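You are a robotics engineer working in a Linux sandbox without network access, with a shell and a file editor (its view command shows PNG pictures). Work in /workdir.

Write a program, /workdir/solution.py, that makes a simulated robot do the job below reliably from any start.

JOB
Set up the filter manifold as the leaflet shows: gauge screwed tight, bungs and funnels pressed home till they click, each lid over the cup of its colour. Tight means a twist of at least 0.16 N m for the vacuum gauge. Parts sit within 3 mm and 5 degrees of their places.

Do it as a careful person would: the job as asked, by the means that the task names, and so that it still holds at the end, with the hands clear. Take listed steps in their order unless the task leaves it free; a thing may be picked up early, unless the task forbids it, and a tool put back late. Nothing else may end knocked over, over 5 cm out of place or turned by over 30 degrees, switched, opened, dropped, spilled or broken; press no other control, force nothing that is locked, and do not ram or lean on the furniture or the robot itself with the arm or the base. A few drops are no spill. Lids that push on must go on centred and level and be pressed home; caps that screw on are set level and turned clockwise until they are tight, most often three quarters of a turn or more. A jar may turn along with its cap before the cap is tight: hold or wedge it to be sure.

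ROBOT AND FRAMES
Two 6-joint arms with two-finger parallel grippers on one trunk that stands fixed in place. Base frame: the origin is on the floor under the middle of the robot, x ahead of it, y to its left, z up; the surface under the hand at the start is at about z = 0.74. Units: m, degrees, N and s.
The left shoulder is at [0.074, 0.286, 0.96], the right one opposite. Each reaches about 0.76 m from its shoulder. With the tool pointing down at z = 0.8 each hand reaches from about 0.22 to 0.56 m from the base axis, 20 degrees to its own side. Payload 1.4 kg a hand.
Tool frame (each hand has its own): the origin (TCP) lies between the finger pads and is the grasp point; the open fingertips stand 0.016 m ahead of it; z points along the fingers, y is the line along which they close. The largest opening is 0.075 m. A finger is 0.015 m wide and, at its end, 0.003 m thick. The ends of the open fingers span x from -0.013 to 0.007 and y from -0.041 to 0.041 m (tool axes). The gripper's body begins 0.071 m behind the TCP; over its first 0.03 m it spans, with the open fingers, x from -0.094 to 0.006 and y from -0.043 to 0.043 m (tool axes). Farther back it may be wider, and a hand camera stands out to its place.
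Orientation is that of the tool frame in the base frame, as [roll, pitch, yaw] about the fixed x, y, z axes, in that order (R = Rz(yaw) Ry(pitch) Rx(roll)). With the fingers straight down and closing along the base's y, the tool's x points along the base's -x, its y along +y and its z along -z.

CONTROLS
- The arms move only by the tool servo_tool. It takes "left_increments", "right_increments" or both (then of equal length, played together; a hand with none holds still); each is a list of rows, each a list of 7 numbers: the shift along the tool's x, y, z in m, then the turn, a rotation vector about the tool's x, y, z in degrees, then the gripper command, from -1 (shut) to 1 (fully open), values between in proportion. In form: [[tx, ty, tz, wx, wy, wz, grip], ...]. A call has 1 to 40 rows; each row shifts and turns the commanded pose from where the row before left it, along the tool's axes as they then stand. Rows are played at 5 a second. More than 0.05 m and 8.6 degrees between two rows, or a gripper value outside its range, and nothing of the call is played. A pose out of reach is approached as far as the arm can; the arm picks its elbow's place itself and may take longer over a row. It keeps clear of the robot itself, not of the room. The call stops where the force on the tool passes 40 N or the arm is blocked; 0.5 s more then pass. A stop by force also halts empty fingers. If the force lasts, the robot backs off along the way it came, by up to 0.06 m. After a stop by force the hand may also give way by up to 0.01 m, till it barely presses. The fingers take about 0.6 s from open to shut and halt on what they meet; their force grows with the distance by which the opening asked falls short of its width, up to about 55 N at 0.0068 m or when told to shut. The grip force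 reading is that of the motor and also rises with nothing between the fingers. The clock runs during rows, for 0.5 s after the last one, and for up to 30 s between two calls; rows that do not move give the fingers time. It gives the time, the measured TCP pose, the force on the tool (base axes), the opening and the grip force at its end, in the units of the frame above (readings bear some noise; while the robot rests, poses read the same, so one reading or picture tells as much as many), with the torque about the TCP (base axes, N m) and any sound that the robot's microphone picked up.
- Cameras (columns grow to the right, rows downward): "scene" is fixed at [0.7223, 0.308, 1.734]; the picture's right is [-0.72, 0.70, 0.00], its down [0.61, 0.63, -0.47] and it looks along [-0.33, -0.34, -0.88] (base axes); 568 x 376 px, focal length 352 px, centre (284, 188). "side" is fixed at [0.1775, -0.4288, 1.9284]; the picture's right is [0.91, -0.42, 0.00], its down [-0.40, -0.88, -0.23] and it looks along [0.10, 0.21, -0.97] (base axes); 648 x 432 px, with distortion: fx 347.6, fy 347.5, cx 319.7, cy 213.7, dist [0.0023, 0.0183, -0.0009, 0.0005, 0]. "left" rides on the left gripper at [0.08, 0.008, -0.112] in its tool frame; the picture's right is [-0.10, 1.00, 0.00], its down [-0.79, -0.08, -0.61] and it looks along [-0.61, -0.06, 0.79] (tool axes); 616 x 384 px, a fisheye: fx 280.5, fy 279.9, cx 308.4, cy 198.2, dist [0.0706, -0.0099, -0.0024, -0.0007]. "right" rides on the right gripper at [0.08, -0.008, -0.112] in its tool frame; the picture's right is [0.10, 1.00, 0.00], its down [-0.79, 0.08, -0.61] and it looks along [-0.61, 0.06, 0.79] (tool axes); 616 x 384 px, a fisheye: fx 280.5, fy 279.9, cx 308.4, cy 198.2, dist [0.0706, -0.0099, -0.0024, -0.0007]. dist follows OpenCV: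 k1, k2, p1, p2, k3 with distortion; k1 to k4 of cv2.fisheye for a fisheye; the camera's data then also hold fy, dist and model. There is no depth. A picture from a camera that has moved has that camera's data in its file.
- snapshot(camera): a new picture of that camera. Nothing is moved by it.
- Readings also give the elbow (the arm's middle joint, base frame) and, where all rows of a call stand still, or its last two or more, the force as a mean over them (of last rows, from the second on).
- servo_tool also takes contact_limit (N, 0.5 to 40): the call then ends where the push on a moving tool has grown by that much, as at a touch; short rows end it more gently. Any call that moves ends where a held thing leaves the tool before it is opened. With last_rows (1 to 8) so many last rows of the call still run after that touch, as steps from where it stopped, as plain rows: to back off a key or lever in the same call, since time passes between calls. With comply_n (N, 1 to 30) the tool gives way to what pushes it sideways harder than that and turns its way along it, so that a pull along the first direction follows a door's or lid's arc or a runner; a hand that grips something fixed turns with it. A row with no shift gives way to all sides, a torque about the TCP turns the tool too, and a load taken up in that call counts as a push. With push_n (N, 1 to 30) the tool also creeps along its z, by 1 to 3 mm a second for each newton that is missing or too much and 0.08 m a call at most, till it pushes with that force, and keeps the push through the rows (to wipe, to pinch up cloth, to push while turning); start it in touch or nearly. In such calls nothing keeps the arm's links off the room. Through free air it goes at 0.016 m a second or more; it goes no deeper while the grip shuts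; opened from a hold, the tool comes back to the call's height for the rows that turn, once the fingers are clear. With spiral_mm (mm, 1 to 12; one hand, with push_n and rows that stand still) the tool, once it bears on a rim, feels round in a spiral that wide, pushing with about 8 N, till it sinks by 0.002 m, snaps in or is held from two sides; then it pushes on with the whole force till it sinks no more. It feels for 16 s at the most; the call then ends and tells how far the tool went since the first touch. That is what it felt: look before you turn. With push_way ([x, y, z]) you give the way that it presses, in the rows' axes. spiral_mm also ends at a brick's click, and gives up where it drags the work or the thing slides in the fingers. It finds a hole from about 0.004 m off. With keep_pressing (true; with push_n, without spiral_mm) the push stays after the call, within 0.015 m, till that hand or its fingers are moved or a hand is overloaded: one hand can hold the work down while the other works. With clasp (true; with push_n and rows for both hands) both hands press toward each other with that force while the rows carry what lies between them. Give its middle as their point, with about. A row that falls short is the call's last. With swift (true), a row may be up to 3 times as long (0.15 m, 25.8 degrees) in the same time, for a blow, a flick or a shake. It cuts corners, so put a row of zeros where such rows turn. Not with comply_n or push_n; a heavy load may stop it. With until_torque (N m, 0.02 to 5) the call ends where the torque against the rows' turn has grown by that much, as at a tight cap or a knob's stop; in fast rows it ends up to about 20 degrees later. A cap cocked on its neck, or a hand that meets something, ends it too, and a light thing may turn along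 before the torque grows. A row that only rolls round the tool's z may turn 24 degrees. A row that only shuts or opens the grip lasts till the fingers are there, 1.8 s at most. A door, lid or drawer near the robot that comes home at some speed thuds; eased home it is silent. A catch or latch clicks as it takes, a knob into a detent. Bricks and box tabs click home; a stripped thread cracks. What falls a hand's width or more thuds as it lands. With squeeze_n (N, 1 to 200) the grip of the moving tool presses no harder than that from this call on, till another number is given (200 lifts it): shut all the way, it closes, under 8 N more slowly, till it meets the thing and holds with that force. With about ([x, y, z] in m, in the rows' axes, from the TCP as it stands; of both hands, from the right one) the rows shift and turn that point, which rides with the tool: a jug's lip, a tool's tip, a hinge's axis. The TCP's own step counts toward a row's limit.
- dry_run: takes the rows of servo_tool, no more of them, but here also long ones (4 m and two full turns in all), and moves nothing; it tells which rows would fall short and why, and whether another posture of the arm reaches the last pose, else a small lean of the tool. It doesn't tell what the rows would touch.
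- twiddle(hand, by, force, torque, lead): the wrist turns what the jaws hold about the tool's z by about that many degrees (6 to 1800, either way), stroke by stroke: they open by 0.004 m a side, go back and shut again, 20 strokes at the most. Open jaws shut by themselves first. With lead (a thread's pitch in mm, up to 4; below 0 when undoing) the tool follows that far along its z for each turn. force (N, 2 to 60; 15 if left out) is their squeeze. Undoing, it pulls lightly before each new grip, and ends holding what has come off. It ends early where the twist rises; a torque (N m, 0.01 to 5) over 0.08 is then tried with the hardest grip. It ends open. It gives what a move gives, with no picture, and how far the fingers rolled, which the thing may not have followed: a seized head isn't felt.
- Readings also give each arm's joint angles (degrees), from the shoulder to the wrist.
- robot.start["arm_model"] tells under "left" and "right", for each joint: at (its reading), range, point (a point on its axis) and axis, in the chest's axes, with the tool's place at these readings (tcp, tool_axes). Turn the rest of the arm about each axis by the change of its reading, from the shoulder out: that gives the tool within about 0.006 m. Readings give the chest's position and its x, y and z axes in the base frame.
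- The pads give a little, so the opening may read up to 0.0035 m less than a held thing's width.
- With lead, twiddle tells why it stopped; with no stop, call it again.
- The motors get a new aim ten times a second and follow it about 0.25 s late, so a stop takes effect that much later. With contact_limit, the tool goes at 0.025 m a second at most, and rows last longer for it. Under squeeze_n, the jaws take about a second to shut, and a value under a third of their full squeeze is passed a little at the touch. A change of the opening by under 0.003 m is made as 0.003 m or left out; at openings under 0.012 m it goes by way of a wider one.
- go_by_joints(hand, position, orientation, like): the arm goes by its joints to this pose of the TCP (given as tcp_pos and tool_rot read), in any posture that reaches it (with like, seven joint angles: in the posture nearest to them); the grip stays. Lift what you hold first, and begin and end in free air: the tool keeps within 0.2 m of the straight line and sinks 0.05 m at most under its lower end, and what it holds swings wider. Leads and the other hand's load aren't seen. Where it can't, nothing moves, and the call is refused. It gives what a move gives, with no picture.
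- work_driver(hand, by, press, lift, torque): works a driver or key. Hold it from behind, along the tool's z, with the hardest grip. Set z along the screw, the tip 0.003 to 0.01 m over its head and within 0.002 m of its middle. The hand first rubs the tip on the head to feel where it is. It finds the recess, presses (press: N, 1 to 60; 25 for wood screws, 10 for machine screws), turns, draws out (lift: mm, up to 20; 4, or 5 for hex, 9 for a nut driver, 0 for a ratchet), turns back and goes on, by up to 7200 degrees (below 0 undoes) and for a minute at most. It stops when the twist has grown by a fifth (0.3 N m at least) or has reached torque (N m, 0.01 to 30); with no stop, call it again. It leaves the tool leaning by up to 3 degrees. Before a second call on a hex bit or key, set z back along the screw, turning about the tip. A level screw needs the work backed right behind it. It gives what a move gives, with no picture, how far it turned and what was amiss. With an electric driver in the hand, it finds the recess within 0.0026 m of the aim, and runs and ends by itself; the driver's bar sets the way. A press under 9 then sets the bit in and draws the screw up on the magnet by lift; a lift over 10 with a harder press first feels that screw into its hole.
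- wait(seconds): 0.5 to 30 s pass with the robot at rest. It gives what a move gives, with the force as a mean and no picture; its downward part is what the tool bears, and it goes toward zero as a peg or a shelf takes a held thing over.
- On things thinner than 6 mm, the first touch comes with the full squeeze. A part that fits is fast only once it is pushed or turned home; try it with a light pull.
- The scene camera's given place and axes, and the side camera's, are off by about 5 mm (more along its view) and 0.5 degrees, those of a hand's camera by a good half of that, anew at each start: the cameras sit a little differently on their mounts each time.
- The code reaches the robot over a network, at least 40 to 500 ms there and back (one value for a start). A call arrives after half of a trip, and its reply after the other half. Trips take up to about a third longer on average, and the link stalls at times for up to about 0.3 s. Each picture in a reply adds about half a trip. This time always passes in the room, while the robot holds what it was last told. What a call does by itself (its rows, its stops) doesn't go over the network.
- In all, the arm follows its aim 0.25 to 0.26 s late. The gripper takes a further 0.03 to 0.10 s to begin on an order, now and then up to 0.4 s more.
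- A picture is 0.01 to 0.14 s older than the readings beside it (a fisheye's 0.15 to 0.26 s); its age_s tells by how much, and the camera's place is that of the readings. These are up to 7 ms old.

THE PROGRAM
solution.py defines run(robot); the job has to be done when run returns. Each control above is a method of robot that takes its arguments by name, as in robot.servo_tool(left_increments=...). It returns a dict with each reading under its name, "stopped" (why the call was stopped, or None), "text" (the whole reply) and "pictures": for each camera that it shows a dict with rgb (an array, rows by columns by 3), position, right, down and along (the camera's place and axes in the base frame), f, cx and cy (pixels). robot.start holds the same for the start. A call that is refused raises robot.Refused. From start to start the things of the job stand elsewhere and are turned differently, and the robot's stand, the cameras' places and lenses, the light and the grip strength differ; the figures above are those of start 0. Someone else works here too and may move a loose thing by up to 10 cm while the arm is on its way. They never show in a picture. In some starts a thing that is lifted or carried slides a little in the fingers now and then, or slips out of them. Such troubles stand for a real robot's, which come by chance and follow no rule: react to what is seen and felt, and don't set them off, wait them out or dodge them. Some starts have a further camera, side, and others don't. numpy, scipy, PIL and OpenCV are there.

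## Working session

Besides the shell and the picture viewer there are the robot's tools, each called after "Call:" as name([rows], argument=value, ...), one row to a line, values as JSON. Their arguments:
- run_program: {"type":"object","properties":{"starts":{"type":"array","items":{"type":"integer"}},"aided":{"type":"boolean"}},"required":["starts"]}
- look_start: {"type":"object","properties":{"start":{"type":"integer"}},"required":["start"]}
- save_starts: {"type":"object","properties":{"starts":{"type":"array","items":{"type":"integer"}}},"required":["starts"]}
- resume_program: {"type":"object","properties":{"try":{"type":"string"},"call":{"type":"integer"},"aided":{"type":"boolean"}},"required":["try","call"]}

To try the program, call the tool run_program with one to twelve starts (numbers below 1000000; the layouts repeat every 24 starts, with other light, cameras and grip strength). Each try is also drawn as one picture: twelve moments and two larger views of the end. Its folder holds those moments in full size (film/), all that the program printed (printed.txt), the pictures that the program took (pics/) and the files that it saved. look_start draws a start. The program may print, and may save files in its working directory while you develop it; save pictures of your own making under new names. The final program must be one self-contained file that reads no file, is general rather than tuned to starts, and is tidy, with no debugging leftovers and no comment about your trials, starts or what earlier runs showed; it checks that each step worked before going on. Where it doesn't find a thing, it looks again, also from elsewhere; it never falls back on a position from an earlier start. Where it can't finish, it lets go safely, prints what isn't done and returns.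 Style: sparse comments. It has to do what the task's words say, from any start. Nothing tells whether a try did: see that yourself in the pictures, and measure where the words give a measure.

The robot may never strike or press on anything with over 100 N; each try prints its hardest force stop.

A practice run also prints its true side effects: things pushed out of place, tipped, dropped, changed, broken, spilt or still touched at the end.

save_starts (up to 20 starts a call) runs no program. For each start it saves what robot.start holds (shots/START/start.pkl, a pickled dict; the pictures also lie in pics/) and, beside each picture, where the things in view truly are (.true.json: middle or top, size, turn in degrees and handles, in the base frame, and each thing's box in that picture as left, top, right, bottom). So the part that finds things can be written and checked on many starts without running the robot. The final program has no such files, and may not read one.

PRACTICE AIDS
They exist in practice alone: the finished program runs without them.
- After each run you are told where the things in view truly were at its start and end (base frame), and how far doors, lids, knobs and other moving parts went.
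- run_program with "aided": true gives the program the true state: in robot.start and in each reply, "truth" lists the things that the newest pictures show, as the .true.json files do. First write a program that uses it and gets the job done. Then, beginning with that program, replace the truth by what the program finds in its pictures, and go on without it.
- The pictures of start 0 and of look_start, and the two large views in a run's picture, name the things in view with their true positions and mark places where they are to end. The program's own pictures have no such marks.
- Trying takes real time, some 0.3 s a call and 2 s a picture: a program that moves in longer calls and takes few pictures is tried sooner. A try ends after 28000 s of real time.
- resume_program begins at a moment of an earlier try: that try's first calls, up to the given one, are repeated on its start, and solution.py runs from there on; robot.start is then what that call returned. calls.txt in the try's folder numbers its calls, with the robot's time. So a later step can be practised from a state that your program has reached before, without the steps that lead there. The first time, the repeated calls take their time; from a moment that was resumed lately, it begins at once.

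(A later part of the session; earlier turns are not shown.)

Call:
run_program(starts=[24,25,26,27,28,29,30,31,32,33,34,35], aided=true)

```text
start 24: the program ran to its end; ended at 58 s after 47 calls; force stops 0; side effects: none; picture: runs/015_start24/film.png
truly, at the start (base frame, m): vacuum manifold middle [0.49, -0.291, 0.78], turned -90.0 degrees; filter support middle [0.44, -0.663, 0.768], turned 84.0 degrees; porous disc middle [0.669, -0.508, 0.745], turned -21.0 degrees; red funnel lid middle [0.27, -0.094, 0.754], turned 87.0 degrees; filter support middle [0.3, -0.707, 0.768], turned 155.0 degrees; porous disc middle [0.622, -0.39, 0.745], turned -45.0 degrees; green funnel lid middle [0.487, 0.159, 0.754], turned -76.0 degrees; filter support middle [0.596, -0.589, 0.768], turned 72.0 degrees; porous disc middle [0.399, -0.651, 0.745], turned 163.0 degrees; blue funnel lid middle [0.334, 0.107, 0.754], turned 166.0 degrees; rubber bung middle [0.564, -0.012, 0.754], turned -9.0 degrees; filter funnel middle [0.617, -0.285, 0.768], turned 69.0 degrees; rubber bung middle [0.286, 0.2, 0.754], turned -140.0 degrees; filter funnel middle [0.73, 0.115, 0.768], turned -15.0 degrees; rubber bung middle [0.368, -0.242, 0.754], turned -176.0 degrees; filter funnel middle [0.607, -0.169, 0.768], turned -127.0 degrees
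truly, at the end (base frame, m): vacuum manifold middle [0.49, -0.291, 0.78], turned -90.0 degrees; filter support middle [0.44, -0.663, 0.768], turned 84.0 degrees; porous disc middle [0.669, -0.508, 0.745], turned -21.0 degrees; red funnel lid middle [0.27, -0.094, 0.754], turned 87.0 degrees; filter support middle [0.3, -0.707, 0.768], turned 155.0 degrees; porous disc middle [0.622, -0.39, 0.745], turned -45.0 degrees; green funnel lid middle [0.487, 0.159, 0.754], turned -76.0 degrees; filter support middle [0.596, -0.589, 0.768], turned 72.0 degrees; porous disc middle [0.399, -0.651, 0.745], turned 163.0 degrees; blue funnel lid middle [0.334, 0.107, 0.754], turned 166.0 degrees; rubber bung middle [0.564, -0.012, 0.754], turned -9.0 degrees; filter funnel middle [0.617, -0.285, 0.768], turned 69.0 degrees; rubber bung middle [0.286, 0.2, 0.754], turned -140.0 degrees; filter funnel middle [0.73, 0.115, 0.768], turned -15.0 degrees; rubber bung middle [0.368, -0.242, 0.754], turned -176.0 degrees; filter funnel middle [0.607, -0.169, 0.768], turned -127.0 degrees

start 25: the program ran to its end; ended at 57 s after 47 calls; force stops 0; side effects: none; picture: runs/015_start25/film.png
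truly, at the start (base frame, m): vacuum manifold middle [0.49, -0.191, 0.78], turned -90.0 degrees; filter support middle [0.324, -0.236, 0.768], turned -166.0 degrees; porous disc middle [0.374, -0.373, 0.745], turned 171.0 degrees; red funnel lid middle [0.276, -0.14, 0.754], turned -156.0 degrees; filter support middle [0.458, -0.655, 0.768], turned -56.0 degrees; porous disc middle [0.661, -0.641, 0.745], turned 174.0 degrees; green funnel lid middle [0.603, -0.061, 0.754], turned 147.0 degrees; filter support middle [0.315, -0.537, 0.768], turned -75.0 degrees; porous disc middle [0.608, -0.296, 0.745], turned 96.0 degrees; blue funnel lid middle [0.66, 0.237, 0.754], turned -94.0 degrees; rubber bung middle [0.278, -0.022, 0.754], turned -76.0 degrees; filter funnel middle [0.62, 0.082, 0.768], turned 26.0 degrees; rubber bung middle [0.438, 0.173, 0.754], turned -119.0 degrees; filter funnel middle [0.367, -0.126, 0.768], turned -94.0 degrees; rubber bung middle [0.34, 0.07, 0.754], turned -100.0 degrees; filter funnel middle [0.434, 0.086, 0.768], turned -113.0 degrees
truly, at the end (base frame, m): vacuum manifold middle [0.49, -0.191, 0.78], turned -90.0 degrees; filter support middle [0.324, -0.236, 0.768], turned -166.0 degrees; porous disc middle [0.374, -0.373, 0.745], turned 171.0 degrees; red funnel lid middle [0.276, -0.14, 0.754], turned -156.0 degrees; filter support middle [0.458, -0.655, 0.768], turned -56.0 degrees; porous disc middle [0.661, -0.641, 0.745], turned 174.0 degrees; green funnel lid middle [0.603, -0.061, 0.754], turned 147.0 degrees; filter support middle [0.315, -0.537, 0.768], turned -75.0 degrees; porous disc middle [0.608, -0.296, 0.745], turned 96.0 degrees; blue funnel lid middle [0.66, 0.237, 0.754], turned -94.0 degrees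; rubber bung middle [0.278, -0.022, 0.754], turned -76.0 degrees; filter funnel middle [0.62, 0.082, 0.768], turned 26.0 degrees; rubber bung middle [0.438, 0.173, 0.754], turned -119.0 degrees; filter funnel middle [0.367, -0.126, 0.768], turned -94.0 degrees; rubber bung middle [0.34, 0.07, 0.754], turned -100.0 degrees; filter funnel middle [0.434, 0.086, 0.768], turned -113.0 degrees

start 26: the program ran to its end; ended at 57 s after 47 calls; force stops 0; side effects: none; picture: runs/015_start26/film.png
truly, at the start (base frame, m): vacuum manifold middle [0.395, -0.132, 0.78], turned -88.0 degrees; filter support middle [0.409, -0.373, 0.768], turned -50.0 degrees; porous disc middle [0.529, -0.152, 0.745], turned 49.0 degrees; red funnel lid middle [0.278, -0.133, 0.754], turned 78.0 degrees; filter support middle [0.37, -0.589, 0.768], turned 36.0 degrees; porous disc middle [0.294, -0.461, 0.745], turned 14.0 degrees; green funnel lid middle [0.567, 0.236, 0.754], turned 164.0 degrees; filter support middle [0.597, -0.431, 0.768], turned 68.0 degrees; porous disc middle [0.515, -0.295, 0.745], turned -76.0 degrees; blue funnel lid middle [0.346, 0.257, 0.754], turned -166.0 degrees; rubber bung middle [0.176, 0.078, 0.754], turned -158.0 degrees; filter funnel middle [0.448, 0.146, 0.768], turned -73.0 degrees; rubber bung middle [0.361, 0.13, 0.754], turned 32.0 degrees; filter funnel middle [0.261, 0.163, 0.768], turned -12.0 degrees; rubber bung middle [0.271, 0.057, 0.754], turned 18.0 degrees; filter funnel middle [0.441, 0.254, 0.768], turned -68.0 degrees
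truly, at the end (base frame, m): vacuum manifold middle [0.395, -0.132, 0.78], turned -88.0 degrees; filter support middle [0.409, -0.373, 0.768], turned -50.0 degrees; porous disc middle [0.529, -0.152, 0.745], turned 49.0 degrees; red funnel lid middle [0.278, -0.133, 0.754], turned 78.0 degrees; filter support middle [0.37, -0.589, 0.768], turned 36.0 degrees; porous disc middle [0.294, -0.461, 0.745], turned 14.0 degrees; green funnel lid middle [0.567, 0.236, 0.754], turned 164.0 degrees; filter support middle [0.597, -0.431, 0.768], turned 68.0 degrees; porous disc middle [0.515, -0.295, 0.745], turned -76.0 degrees; blue funnel lid middle [0.346, 0.257, 0.754], turned -166.0 degrees; rubber bung middle [0.176, 0.078, 0.754], turned -158.0 degrees; filter funnel middle [0.448, 0.146, 0.768], turned -73.0 degrees; rubber bung middle [0.361, 0.13, 0.754], turned 32.0 degrees; filter funnel middle [0.261, 0.163, 0.768], turned -12.0 degrees; rubber bung middle [0.271, 0.057, 0.754], turned 18.0 degrees; filter funnel middle [0.441, 0.254, 0.768], turned -68.0 degrees

start 27: the program ran to its end; ended at 71 s after 47 calls; force stops 0; side effects: none; picture: runs/015_start27/film.png
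truly, at the start (base frame, m): vacuum manifold middle [0.494, -0.078, 0.78], turned -83.0 degrees; filter support middle [0.374, -0.483, 0.768], turned 133.0 degrees; porous disc middle [0.359, -0.386, 0.745], turned 37.0 degrees; red funnel lid middle [0.295, 0.289, 0.754], turned -18.0 degrees; filter support middle [0.696, -0.381, 0.768], turned -100.0 degrees; porous disc middle [0.616, -0.258, 0.745], turned -19.0 degrees; green funnel lid middle [0.361, -0.062, 0.754], turned 92.0 degrees; filter support middle [0.623, -0.292, 0.768], turned 154.0 degrees; porous disc middle [0.646, -0.61, 0.745], turned 139.0 degrees; blue funnel lid middle [0.663, 0.242, 0.754], turned 4.0 degrees; rubber bung middle [0.421, 0.263, 0.754], turned -53.0 degrees; filter funnel middle [0.572, 0.304, 0.768], turned 15.0 degrees; rubber bung middle [0.437, 0.192, 0.754], turned 56.0 degrees; filter funnel middle [0.547, 0.193, 0.777], turned -87.0 degrees; rubber bung middle [0.276, 0.017, 0.754], turned 175.0 degrees; filter funnel middle [0.337, 0.145, 0.768], turned -79.0 degrees
truly, at the end (base frame, m): vacuum manifold middle [0.494, -0.078, 0.78], turned -83.0 degrees; filter support middle [0.374, -0.483, 0.768], turned 133.0 degrees; porous disc middle [0.359, -0.386, 0.745], turned 37.0 degrees; red funnel lid middle [0.295, 0.289, 0.754], turned -18.0 degrees; filter support middle [0.696, -0.381, 0.768], turned -100.0 degrees; porous disc middle [0.616, -0.258, 0.745], turned -19.0 degrees; green funnel lid middle [0.361, -0.062, 0.754], turned 92.0 degrees; filter support middle [0.623, -0.292, 0.768], turned 154.0 degrees; porous disc middle [0.646, -0.61, 0.745], turned 139.0 degrees; blue funnel lid middle [0.663, 0.242, 0.754], turned 4.0 degrees; rubber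 bung middle [0.421, 0.263, 0.754], turned -53.0 degrees; filter funnel middle [0.572, 0.304, 0.768], turned 15.0 degrees; rubber bung middle [0.437, 0.192, 0.754], turned 56.0 degrees; filter funnel middle [0.547, 0.193, 0.777], turned -87.0 degrees; rubber bung middle [0.276, 0.017, 0.754], turned 175.0 degrees; filter funnel middle [0.337, 0.145, 0.768], turned -79.0 degrees

start 28: the program ran to its end; ended at 57 s after 47 calls; force stops 0; side effects: none; picture: runs/015_start28/film.png
truly, at the start (base frame, m): vacuum manifold middle [0.423, -0.244, 0.78], turned -90.0 degrees; filter support middle [0.34, -0.582, 0.768], turned 6.0 degrees; porous disc middle [0.358, -0.49, 0.745], turned 51.0 degrees; red funnel lid middle [0.23, 0.15, 0.754], turned 69.0 degrees; filter support middle [0.464, -0.637, 0.759], turned -50.0 degrees; porous disc middle [0.563, -0.427, 0.745], turned -173.0 degrees; green funnel lid middle [0.238, -0.107, 0.754], turned -145.0 degrees; filter support middle [0.637, -0.638, 0.768], turned -60.0 degrees; porous disc middle [0.568, -0.508, 0.745], turned -108.0 degrees; blue funnel lid middle [0.411, 0.078, 0.754], turned 35.0 degrees; rubber bung middle [0.581, 0.116, 0.754], turned -78.0 degrees; filter funnel middle [0.28, -0.283, 0.768], turned 55.0 degrees; rubber bung middle [0.407, 0.18, 0.754], turned -47.0 degrees; filter funnel middle [0.251, 0.052, 0.768], turned -104.0 degrees; rubber bung middle [0.335, 0.205, 0.754], turned -26.0 degrees; filter funnel middle [0.554, -0.194, 0.768], turned -97.0 degrees
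truly, at the end (base frame, m): vacuum manifold middle [0.423, -0.244, 0.78], turned -90.0 degrees; filter support middle [0.34, -0.582, 0.768], turned 6.0 degrees; porous disc middle [0.358, -0.49, 0.745], turned 51.0 degrees; red funnel lid middle [0.23, 0.15, 0.754], turned 69.0 degrees; filter support middle [0.464, -0.637, 0.759], turned -50.0 degrees; porous disc middle [0.563, -0.427, 0.745], turned -173.0 degrees; green funnel lid middle [0.238, -0.107, 0.754], turned -145.0 degrees; filter support middle [0.637, -0.638, 0.768], turned -60.0 degrees; porous disc middle [0.568, -0.508, 0.745], turned -108.0 degrees; blue funnel lid middle [0.411, 0.078, 0.754], turned 35.0 degrees; rubber bung middle [0.581, 0.116, 0.754], turned -78.0 degrees; filter funnel middle [0.28, -0.283, 0.768], turned 55.0 degrees; rubber bung middle [0.407, 0.18, 0.754], turned -47.0 degrees; filter funnel middle [0.251, 0.052, 0.768], turned -104.0 degrees; rubber bung middle [0.335, 0.205, 0.754], turned -26.0 degrees; filter funnel middle [0.554, -0.194, 0.768], turned -97.0 degrees

start 29: the program ran to its end; ended at 67 s after 47 calls; force stops 0; side effects: none; picture: runs/015_start29/film.png
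truly, at the start (base frame, m): vacuum manifold middle [0.362, -0.206, 0.78], turned 121.0 degrees; filter support middle [0.442, -0.491, 0.768], turned -34.0 degrees; porous disc middle [0.584, -0.264, 0.745], turned -29.0 degrees; red funnel lid middle [0.395, 0.064, 0.754], turned 79.0 degrees; filter support middle [0.738, -0.486, 0.768], turned -38.0 degrees; porous disc middle [0.602, -0.347, 0.745], turned 67.0 degrees; green funnel lid middle [0.629, 0.215, 0.754], turned 54.0 degrees; filter support middle [0.568, -0.685, 0.768], turned 143.0 degrees; porous disc middle [0.446, -0.576, 0.745], turned -84.0 degrees; blue funnel lid middle [0.48, 0.149, 0.754], turned 98.0 degrees; rubber bung middle [0.47, 0.319, 0.754], turned -31.0 degrees; filter funnel middle [0.594, -0.171, 0.768], turned 117.0 degrees; rubber bung middle [0.301, 0.151, 0.754], turned -26.0 degrees; filter funnel middle [0.571, -0.041, 0.768], turned -82.0 degrees; rubber bung middle [0.537, 0.065, 0.754], turned 70.0 degrees; filter funnel middle [0.736, 0.148, 0.768], turned -168.0 degrees
truly, at the end (base frame, m): vacuum manifold middle [0.362, -0.206, 0.78], turned 121.0 degrees; filter support middle [0.442, -0.491, 0.768], turned -34.0 degrees; porous disc middle [0.584, -0.264, 0.745], turned -29.0 degrees; red funnel lid middle [0.395, 0.064, 0.754], turned 79.0 degrees; filter support middle [0.738, -0.486, 0.768], turned -38.0 degrees; porous disc middle [0.602, -0.347, 0.745], turned 67.0 degrees; green funnel lid middle [0.629, 0.215, 0.754], turned 54.0 degrees; filter support middle [0.568, -0.685, 0.768], turned 143.0 degrees; porous disc middle [0.446, -0.576, 0.745], turned -84.0 degrees; blue funnel lid middle [0.48, 0.149, 0.754], turned 98.0 degrees; rubber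 bung middle [0.47, 0.319, 0.754], turned -31.0 degrees; filter funnel middle [0.594, -0.171, 0.768], turned 117.0 degrees; rubber bung middle [0.301, 0.151, 0.754], turned -26.0 degrees; filter funnel middle [0.571, -0.041, 0.768], turned -82.0 degrees; rubber bung middle [0.537, 0.065, 0.754], turned 70.0 degrees; filter funnel middle [0.736, 0.148, 0.768], turned -168.0 degrees

start 30: the program ran to its end; ended at 62 s after 47 calls; force stops 0; side effects: none; picture: runs/015_start30/film.png
truly, at the start (base frame, m): vacuum manifold middle [0.49, -0.14, 0.78], turned -90.0 degrees; filter support middle [0.293, -0.39, 0.768], turned -119.0 degrees; porous disc middle [0.336, -0.305, 0.745], turned -139.0 degrees; red funnel lid middle [0.324, -0.07, 0.754], turned -177.0 degrees; filter support middle [0.68, -0.486, 0.768], turned -68.0 degrees; porous disc middle [0.616, -0.202, 0.745], turned 153.0 degrees; green funnel lid middle [0.417, 0.189, 0.754], turned -76.0 degrees; filter support middle [0.593, -0.652, 0.768], turned -99.0 degrees; porous disc middle [0.399, -0.512, 0.745], turned -66.0 degrees; blue funnel lid middle [0.547, 0.319, 0.754], turned 35.0 degrees; rubber bung middle [0.642, 0.363, 0.754], turned 108.0 degrees; filter funnel middle [0.605, -0.117, 0.768], turned 26.0 degrees; rubber bung middle [0.351, 0.07, 0.754], turned -121.0 degrees; filter funnel middle [0.315, 0.178, 0.768], turned 71.0 degrees; rubber bung middle [0.413, 0.297, 0.754], turned -19.0 degrees; filter funnel middle [0.671, 0.174, 0.768], turned 126.0 degrees
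truly, at the end (base frame, m): vacuum manifold middle [0.49, -0.14, 0.78], turned -90.0 degrees; filter support middle [0.293, -0.39, 0.768], turned -119.0 degrees; porous disc middle [0.336, -0.305, 0.745], turned -139.0 degrees; red funnel lid middle [0.324, -0.07, 0.754], turned -177.0 degrees; filter support middle [0.68, -0.486, 0.768], turned -68.0 degrees; porous disc middle [0.616, -0.202, 0.745], turned 153.0 degrees; green funnel lid middle [0.417, 0.189, 0.754], turned -76.0 degrees; filter support middle [0.593, -0.652, 0.768], turned -99.0 degrees; porous disc middle [0.399, -0.512, 0.745], turned -66.0 degrees; blue funnel lid middle [0.547, 0.319, 0.754], turned 35.0 degrees; rubber bung middle [0.642, 0.363, 0.754], turned 108.0 degrees; filter funnel middle [0.605, -0.117, 0.768], turned 26.0 degrees; rubber bung middle [0.351, 0.07, 0.754], turned -121.0 degrees; filter funnel middle [0.315, 0.178, 0.768], turned 71.0 degrees; rubber bung middle [0.413, 0.297, 0.754], turned -19.0 degrees; filter funnel middle [0.671, 0.174, 0.768], turned 126.0 degrees

start 31: the program ran to its end; ended at 66 s after 47 calls; force stops 0; side effects: none; picture: runs/015_start31/film.png
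truly, at the start (base frame, m): vacuum manifold middle [0.49, -0.191, 0.78], turned -90.0 degrees; filter support middle [0.319, -0.321, 0.768], turned 87.0 degrees; porous disc middle [0.598, -0.289, 0.745], turned -73.0 degrees; red funnel lid middle [0.298, -0.027, 0.754], turned 57.0 degrees; filter support middle [0.349, -0.474, 0.768], turned -128.0 degrees; porous disc middle [0.42, -0.577, 0.745], turned 65.0 degrees; green funnel lid middle [0.414, 0.053, 0.754], turned 43.0 degrees; filter support middle [0.554, -0.634, 0.768], turned 3.0 degrees; porous disc middle [0.404, -0.661, 0.745], turned 79.0 degrees; blue funnel lid middle [0.329, 0.231, 0.754], turned 124.0 degrees; rubber bung middle [0.413, 0.159, 0.754], turned 54.0 degrees; filter funnel middle [0.628, -0.179, 0.768], turned -3.0 degrees; rubber bung middle [0.286, -0.173, 0.754], turned 177.0 degrees; filter funnel middle [0.627, 0.178, 0.768], turned -136.0 degrees; rubber bung middle [0.485, 0.189, 0.754], turned -13.0 degrees; filter funnel middle [0.308, 0.079, 0.768], turned 178.0 degrees
truly, at the end (base frame, m): vacuum manifold middle [0.49, -0.191, 0.78], turned -90.0 degrees; filter support middle [0.319, -0.321, 0.768], turned 87.0 degrees; porous disc middle [0.598, -0.289, 0.745], turned -73.0 degrees; red funnel lid middle [0.298, -0.027, 0.754], turned 57.0 degrees; filter support middle [0.349, -0.474, 0.768], turned -128.0 degrees; porous disc middle [0.42, -0.577, 0.745], turned 65.0 degrees; green funnel lid middle [0.414, 0.053, 0.754], turned 43.0 degrees; filter support middle [0.554, -0.634, 0.768], turned 3.0 degrees; porous disc middle [0.404, -0.661, 0.745], turned 79.0 degrees; blue funnel lid middle [0.329, 0.231, 0.754], turned 124.0 degrees; rubber bung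 middle [0.413, 0.159, 0.754], turned 54.0 degrees; filter funnel middle [0.628, -0.179, 0.768], turned -3.0 degrees; rubber bung middle [0.286, -0.173, 0.754], turned 177.0 degrees; filter funnel middle [0.627, 0.178, 0.768], turned -136.0 degrees; rubber bung middle [0.485, 0.189, 0.754], turned -13.0 degrees; filter funnel middle [0.308, 0.079, 0.768], turned 178.0 degrees

start 32: the program ran to its end; ended at 58 s after 47 calls; force stops 0; side effects: none; picture: runs/015_start32/film.png
truly, at the start (base frame, m): vacuum manifold middle [0.426, -0.149, 0.78], turned -87.0 degrees; filter support middle [0.55, -0.053, 0.768], turned -83.0 degrees; porous disc middle [0.379, -0.388, 0.745], turned 33.0 degrees; red funnel lid middle [0.26, 0.246, 0.754], turned 102.0 degrees; filter support middle [0.633, -0.568, 0.768], turned 173.0 degrees; porous disc middle [0.322, -0.563, 0.745], turned 146.0 degrees; green funnel lid middle [0.696, 0.183, 0.754], turned -78.0 degrees; filter support middle [0.54, -0.386, 0.768], turned 73.0 degrees; porous disc middle [0.31, -0.428, 0.745], turned -64.0 degrees; blue funnel lid middle [0.441, 0.267, 0.754], turned 170.0 degrees; rubber bung middle [0.255, -0.092, 0.754], turned 45.0 degrees; filter funnel middle [0.258, -0.2, 0.768], turned -117.0 degrees; rubber bung middle [0.355, 0.197, 0.754], turned -107.0 degrees; filter funnel middle [0.54, 0.13, 0.768], turned 91.0 degrees; rubber bung middle [0.376, 0.353, 0.754], turned -161.0 degrees; filter funnel middle [0.538, 0.322, 0.768], turned 169.0 degrees
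truly, at the end (base frame, m): vacuum manifold middle [0.426, -0.149, 0.78], turned -87.0 degrees; filter support middle [0.55, -0.053, 0.768], turned -83.0 degrees; porous disc middle [0.379, -0.388, 0.745], turned 33.0 degrees; red funnel lid middle [0.26, 0.246, 0.754], turned 102.0 degrees; filter support middle [0.633, -0.568, 0.768], turned 173.0 degrees; porous disc middle [0.322, -0.563, 0.745], turned 146.0 degrees; green funnel lid middle [0.696, 0.183, 0.754], turned -78.0 degrees; filter support middle [0.54, -0.386, 0.768], turned 73.0 degrees; porous disc middle [0.31, -0.428, 0.745], turned -64.0 degrees; blue funnel lid middle [0.441, 0.267, 0.754], turned 170.0 degrees; rubber bung middle [0.255, -0.092, 0.754], turned 45.0 degrees; filter funnel middle [0.258, -0.2, 0.768], turned -117.0 degrees; rubber bung middle [0.355, 0.197, 0.754], turned -107.0 degrees; filter funnel middle [0.54, 0.13, 0.768], turned 91.0 degrees; rubber bung middle [0.376, 0.353, 0.754], turned -161.0 degrees; filter funnel middle [0.538, 0.322, 0.768], turned 169.0 degrees

start 33: the program ran to its end; ended at 67 s after 47 calls; force stops 0; side effects: none; picture: runs/015_start33/film.png
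truly, at the start (base frame, m): vacuum manifold middle [0.474, -0.176, 0.78], turned 113.0 degrees; filter support middle [0.446, -0.686, 0.768], turned 120.0 degrees; porous disc middle [0.273, -0.239, 0.745], turned 170.0 degrees; red funnel lid middle [0.638, 0.084, 0.754], turned -16.0 degrees; filter support middle [0.25, -0.515, 0.768], turned -73.0 degrees; porous disc middle [0.581, -0.658, 0.745], turned 67.0 degrees; green funnel lid middle [0.349, 0.149, 0.754], turned -74.0 degrees; filter support middle [0.592, -0.49, 0.768], turned 178.0 degrees; porous disc middle [0.287, -0.366, 0.745], turned -97.0 degrees; blue funnel lid middle [0.33, 0.243, 0.754], turned -154.0 degrees; rubber bung middle [0.24, 0.16, 0.754], turned 152.0 degrees; filter funnel middle [0.531, 0.068, 0.768], turned -157.0 degrees; rubber bung middle [0.469, 0.192, 0.754], turned -78.0 degrees; filter funnel middle [0.276, -0.087, 0.768], turned 33.0 degrees; rubber bung middle [0.397, 0.055, 0.754], turned 149.0 degrees; filter funnel middle [0.551, 0.273, 0.768], turned -123.0 degrees
truly, at the end (base frame, m): vacuum manifold middle [0.474, -0.176, 0.78], turned 113.0 degrees; filter support middle [0.446, -0.686, 0.768], turned 120.0 degrees; porous disc middle [0.273, -0.239, 0.745], turned 170.0 degrees; red funnel lid middle [0.638, 0.084, 0.754], turned -16.0 degrees; filter support middle [0.25, -0.515, 0.768], turned -73.0 degrees; porous disc middle [0.581, -0.658, 0.745], turned 67.0 degrees; green funnel lid middle [0.349, 0.149, 0.754], turned -74.0 degrees; filter support middle [0.592, -0.49, 0.768], turned 178.0 degrees; porous disc middle [0.287, -0.366, 0.745], turned -97.0 degrees; blue funnel lid middle [0.33, 0.243, 0.754], turned -154.0 degrees; rubber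 bung middle [0.24, 0.16, 0.754], turned 152.0 degrees; filter funnel middle [0.531, 0.068, 0.768], turned -157.0 degrees; rubber bung middle [0.469, 0.192, 0.754], turned -78.0 degrees; filter funnel middle [0.276, -0.087, 0.768], turned 33.0 degrees; rubber bung middle [0.397, 0.055, 0.754], turned 149.0 degrees; filter funnel middle [0.551, 0.273, 0.768], turned -123.0 degrees

start 34: the program ran to its end; ended at 66 s after 47 calls; force stops 0; side effects: none; picture: runs/015_start34/film.png
truly, at the start (base frame, m): vacuum manifold middle [0.433, -0.127, 0.78], turned -92.0 degrees; filter support middle [0.273, -0.207, 0.768], turned 132.0 degrees; porous disc middle [0.291, -0.102, 0.745], turned 124.0 degrees; red funnel lid middle [0.309, -0.024, 0.754], turned 95.0 degrees; filter support middle [0.563, -0.279, 0.768], turned 143.0 degrees; porous disc middle [0.588, -0.421, 0.745], turned 164.0 degrees; green funnel lid middle [0.237, 0.071, 0.754], turned -119.0 degrees; filter support middle [0.307, -0.55, 0.768], turned 13.0 degrees; porous disc middle [0.267, -0.401, 0.745], turned -138.0 degrees; blue funnel lid middle [0.627, 0.054, 0.754], turned 94.0 degrees; rubber bung middle [0.323, 0.116, 0.754], turned 132.0 degrees; filter funnel middle [0.225, 0.321, 0.768], turned -179.0 degrees; rubber bung middle [0.271, 0.24, 0.754], turned 36.0 degrees; filter funnel middle [0.491, 0.16, 0.768], turned -4.0 degrees; rubber bung middle [0.404, 0.242, 0.754], turned 48.0 degrees; filter funnel middle [0.587, 0.275, 0.768], turned -147.0 degrees
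truly, at the end (base frame, m): vacuum manifold middle [0.433, -0.127, 0.78], turned -92.0 degrees; filter support middle [0.273, -0.207, 0.768], turned 132.0 degrees; porous disc middle [0.291, -0.102, 0.745], turned 124.0 degrees; red funnel lid middle [0.309, -0.024, 0.754], turned 95.0 degrees; filter support middle [0.563, -0.279, 0.768], turned 143.0 degrees; porous disc middle [0.588, -0.421, 0.745], turned 164.0 degrees; green funnel lid middle [0.237, 0.071, 0.754], turned -119.0 degrees; filter support middle [0.307, -0.55, 0.768], turned 13.0 degrees; porous disc middle [0.267, -0.401, 0.745], turned -138.0 degrees; blue funnel lid middle [0.627, 0.054, 0.754], turned 94.0 degrees; rubber bung middle [0.323, 0.116, 0.754], turned 132.0 degrees; filter funnel middle [0.225, 0.321, 0.768], turned -179.0 degrees; rubber bung middle [0.271, 0.24, 0.754], turned 36.0 degrees; filter funnel middle [0.491, 0.16, 0.768], turned -4.0 degrees; rubber bung middle [0.404, 0.242, 0.754], turned 48.0 degrees; filter funnel middle [0.587, 0.275, 0.768], turned -147.0 degrees

start 35: the program ran to its end; ended at 61 s after 47 calls; force stops 0; side effects: none; picture: runs/015_start35/film.png
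truly, at the start (base frame, m): vacuum manifold middle [0.456, -0.331, 0.78], turned -87.0 degrees; filter support middle [0.292, -0.572, 0.768], turned 140.0 degrees; porous disc middle [0.278, -0.65, 0.745], turned -93.0 degrees; red funnel lid middle [0.284, -0.257, 0.754], turned 168.0 degrees; filter support middle [0.388, -0.609, 0.768], turned 19.0 degrees; porous disc middle [0.271, -0.356, 0.745], turned -62.0 degrees; green funnel lid middle [0.558, 0.018, 0.754], turned 119.0 degrees; filter support middle [0.395, -0.702, 0.768], turned -163.0 degrees; porous disc middle [0.567, -0.526, 0.745], turned 53.0 degrees; blue funnel lid middle [0.432, 0.05, 0.754], turned -93.0 degrees; rubber bung middle [0.323, -0.083, 0.754], turned 143.0 degrees; filter funnel middle [0.419, -0.066, 0.768], turned -86.0 degrees; rubber bung middle [0.257, -0.001, 0.754], turned 30.0 degrees; filter funnel middle [0.697, 0.015, 0.768], turned 179.0 degrees; rubber bung middle [0.244, 0.068, 0.754], turned -119.0 degrees; filter funnel middle [0.343, 0.089, 0.768], turned 92.0 degrees
truly, at the end (base frame, m): vacuum manifold middle [0.456, -0.331, 0.78], turned -87.0 degrees; filter support middle [0.292, -0.572, 0.768], turned 140.0 degrees; porous disc middle [0.278, -0.65, 0.745], turned -93.0 degrees; red funnel lid middle [0.284, -0.257, 0.754], turned 168.0 degrees; filter support middle [0.388, -0.609, 0.768], turned 19.0 degrees; porous disc middle [0.271, -0.356, 0.745], turned -62.0 degrees; green funnel lid middle [0.558, 0.018, 0.754], turned 119.0 degrees; filter support middle [0.395, -0.702, 0.768], turned -163.0 degrees; porous disc middle [0.567, -0.526, 0.745], turned 53.0 degrees; blue funnel lid middle [0.432, 0.05, 0.754], turned -93.0 degrees;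 rubber bung middle [0.323, -0.083, 0.754], turned 143.0 degrees; filter funnel middle [0.419, -0.066, 0.768], turned -86.0 degrees; rubber bung middle [0.257, -0.001, 0.754], turned 30.0 degrees; filter funnel middle [0.697, 0.015, 0.768], turned 179.0 degrees; rubber bung middle [0.244, 0.068, 0.754], turned -119.0 degrees; filter funnel middle [0.343, 0.089, 0.768], turned 92.0 degrees
```

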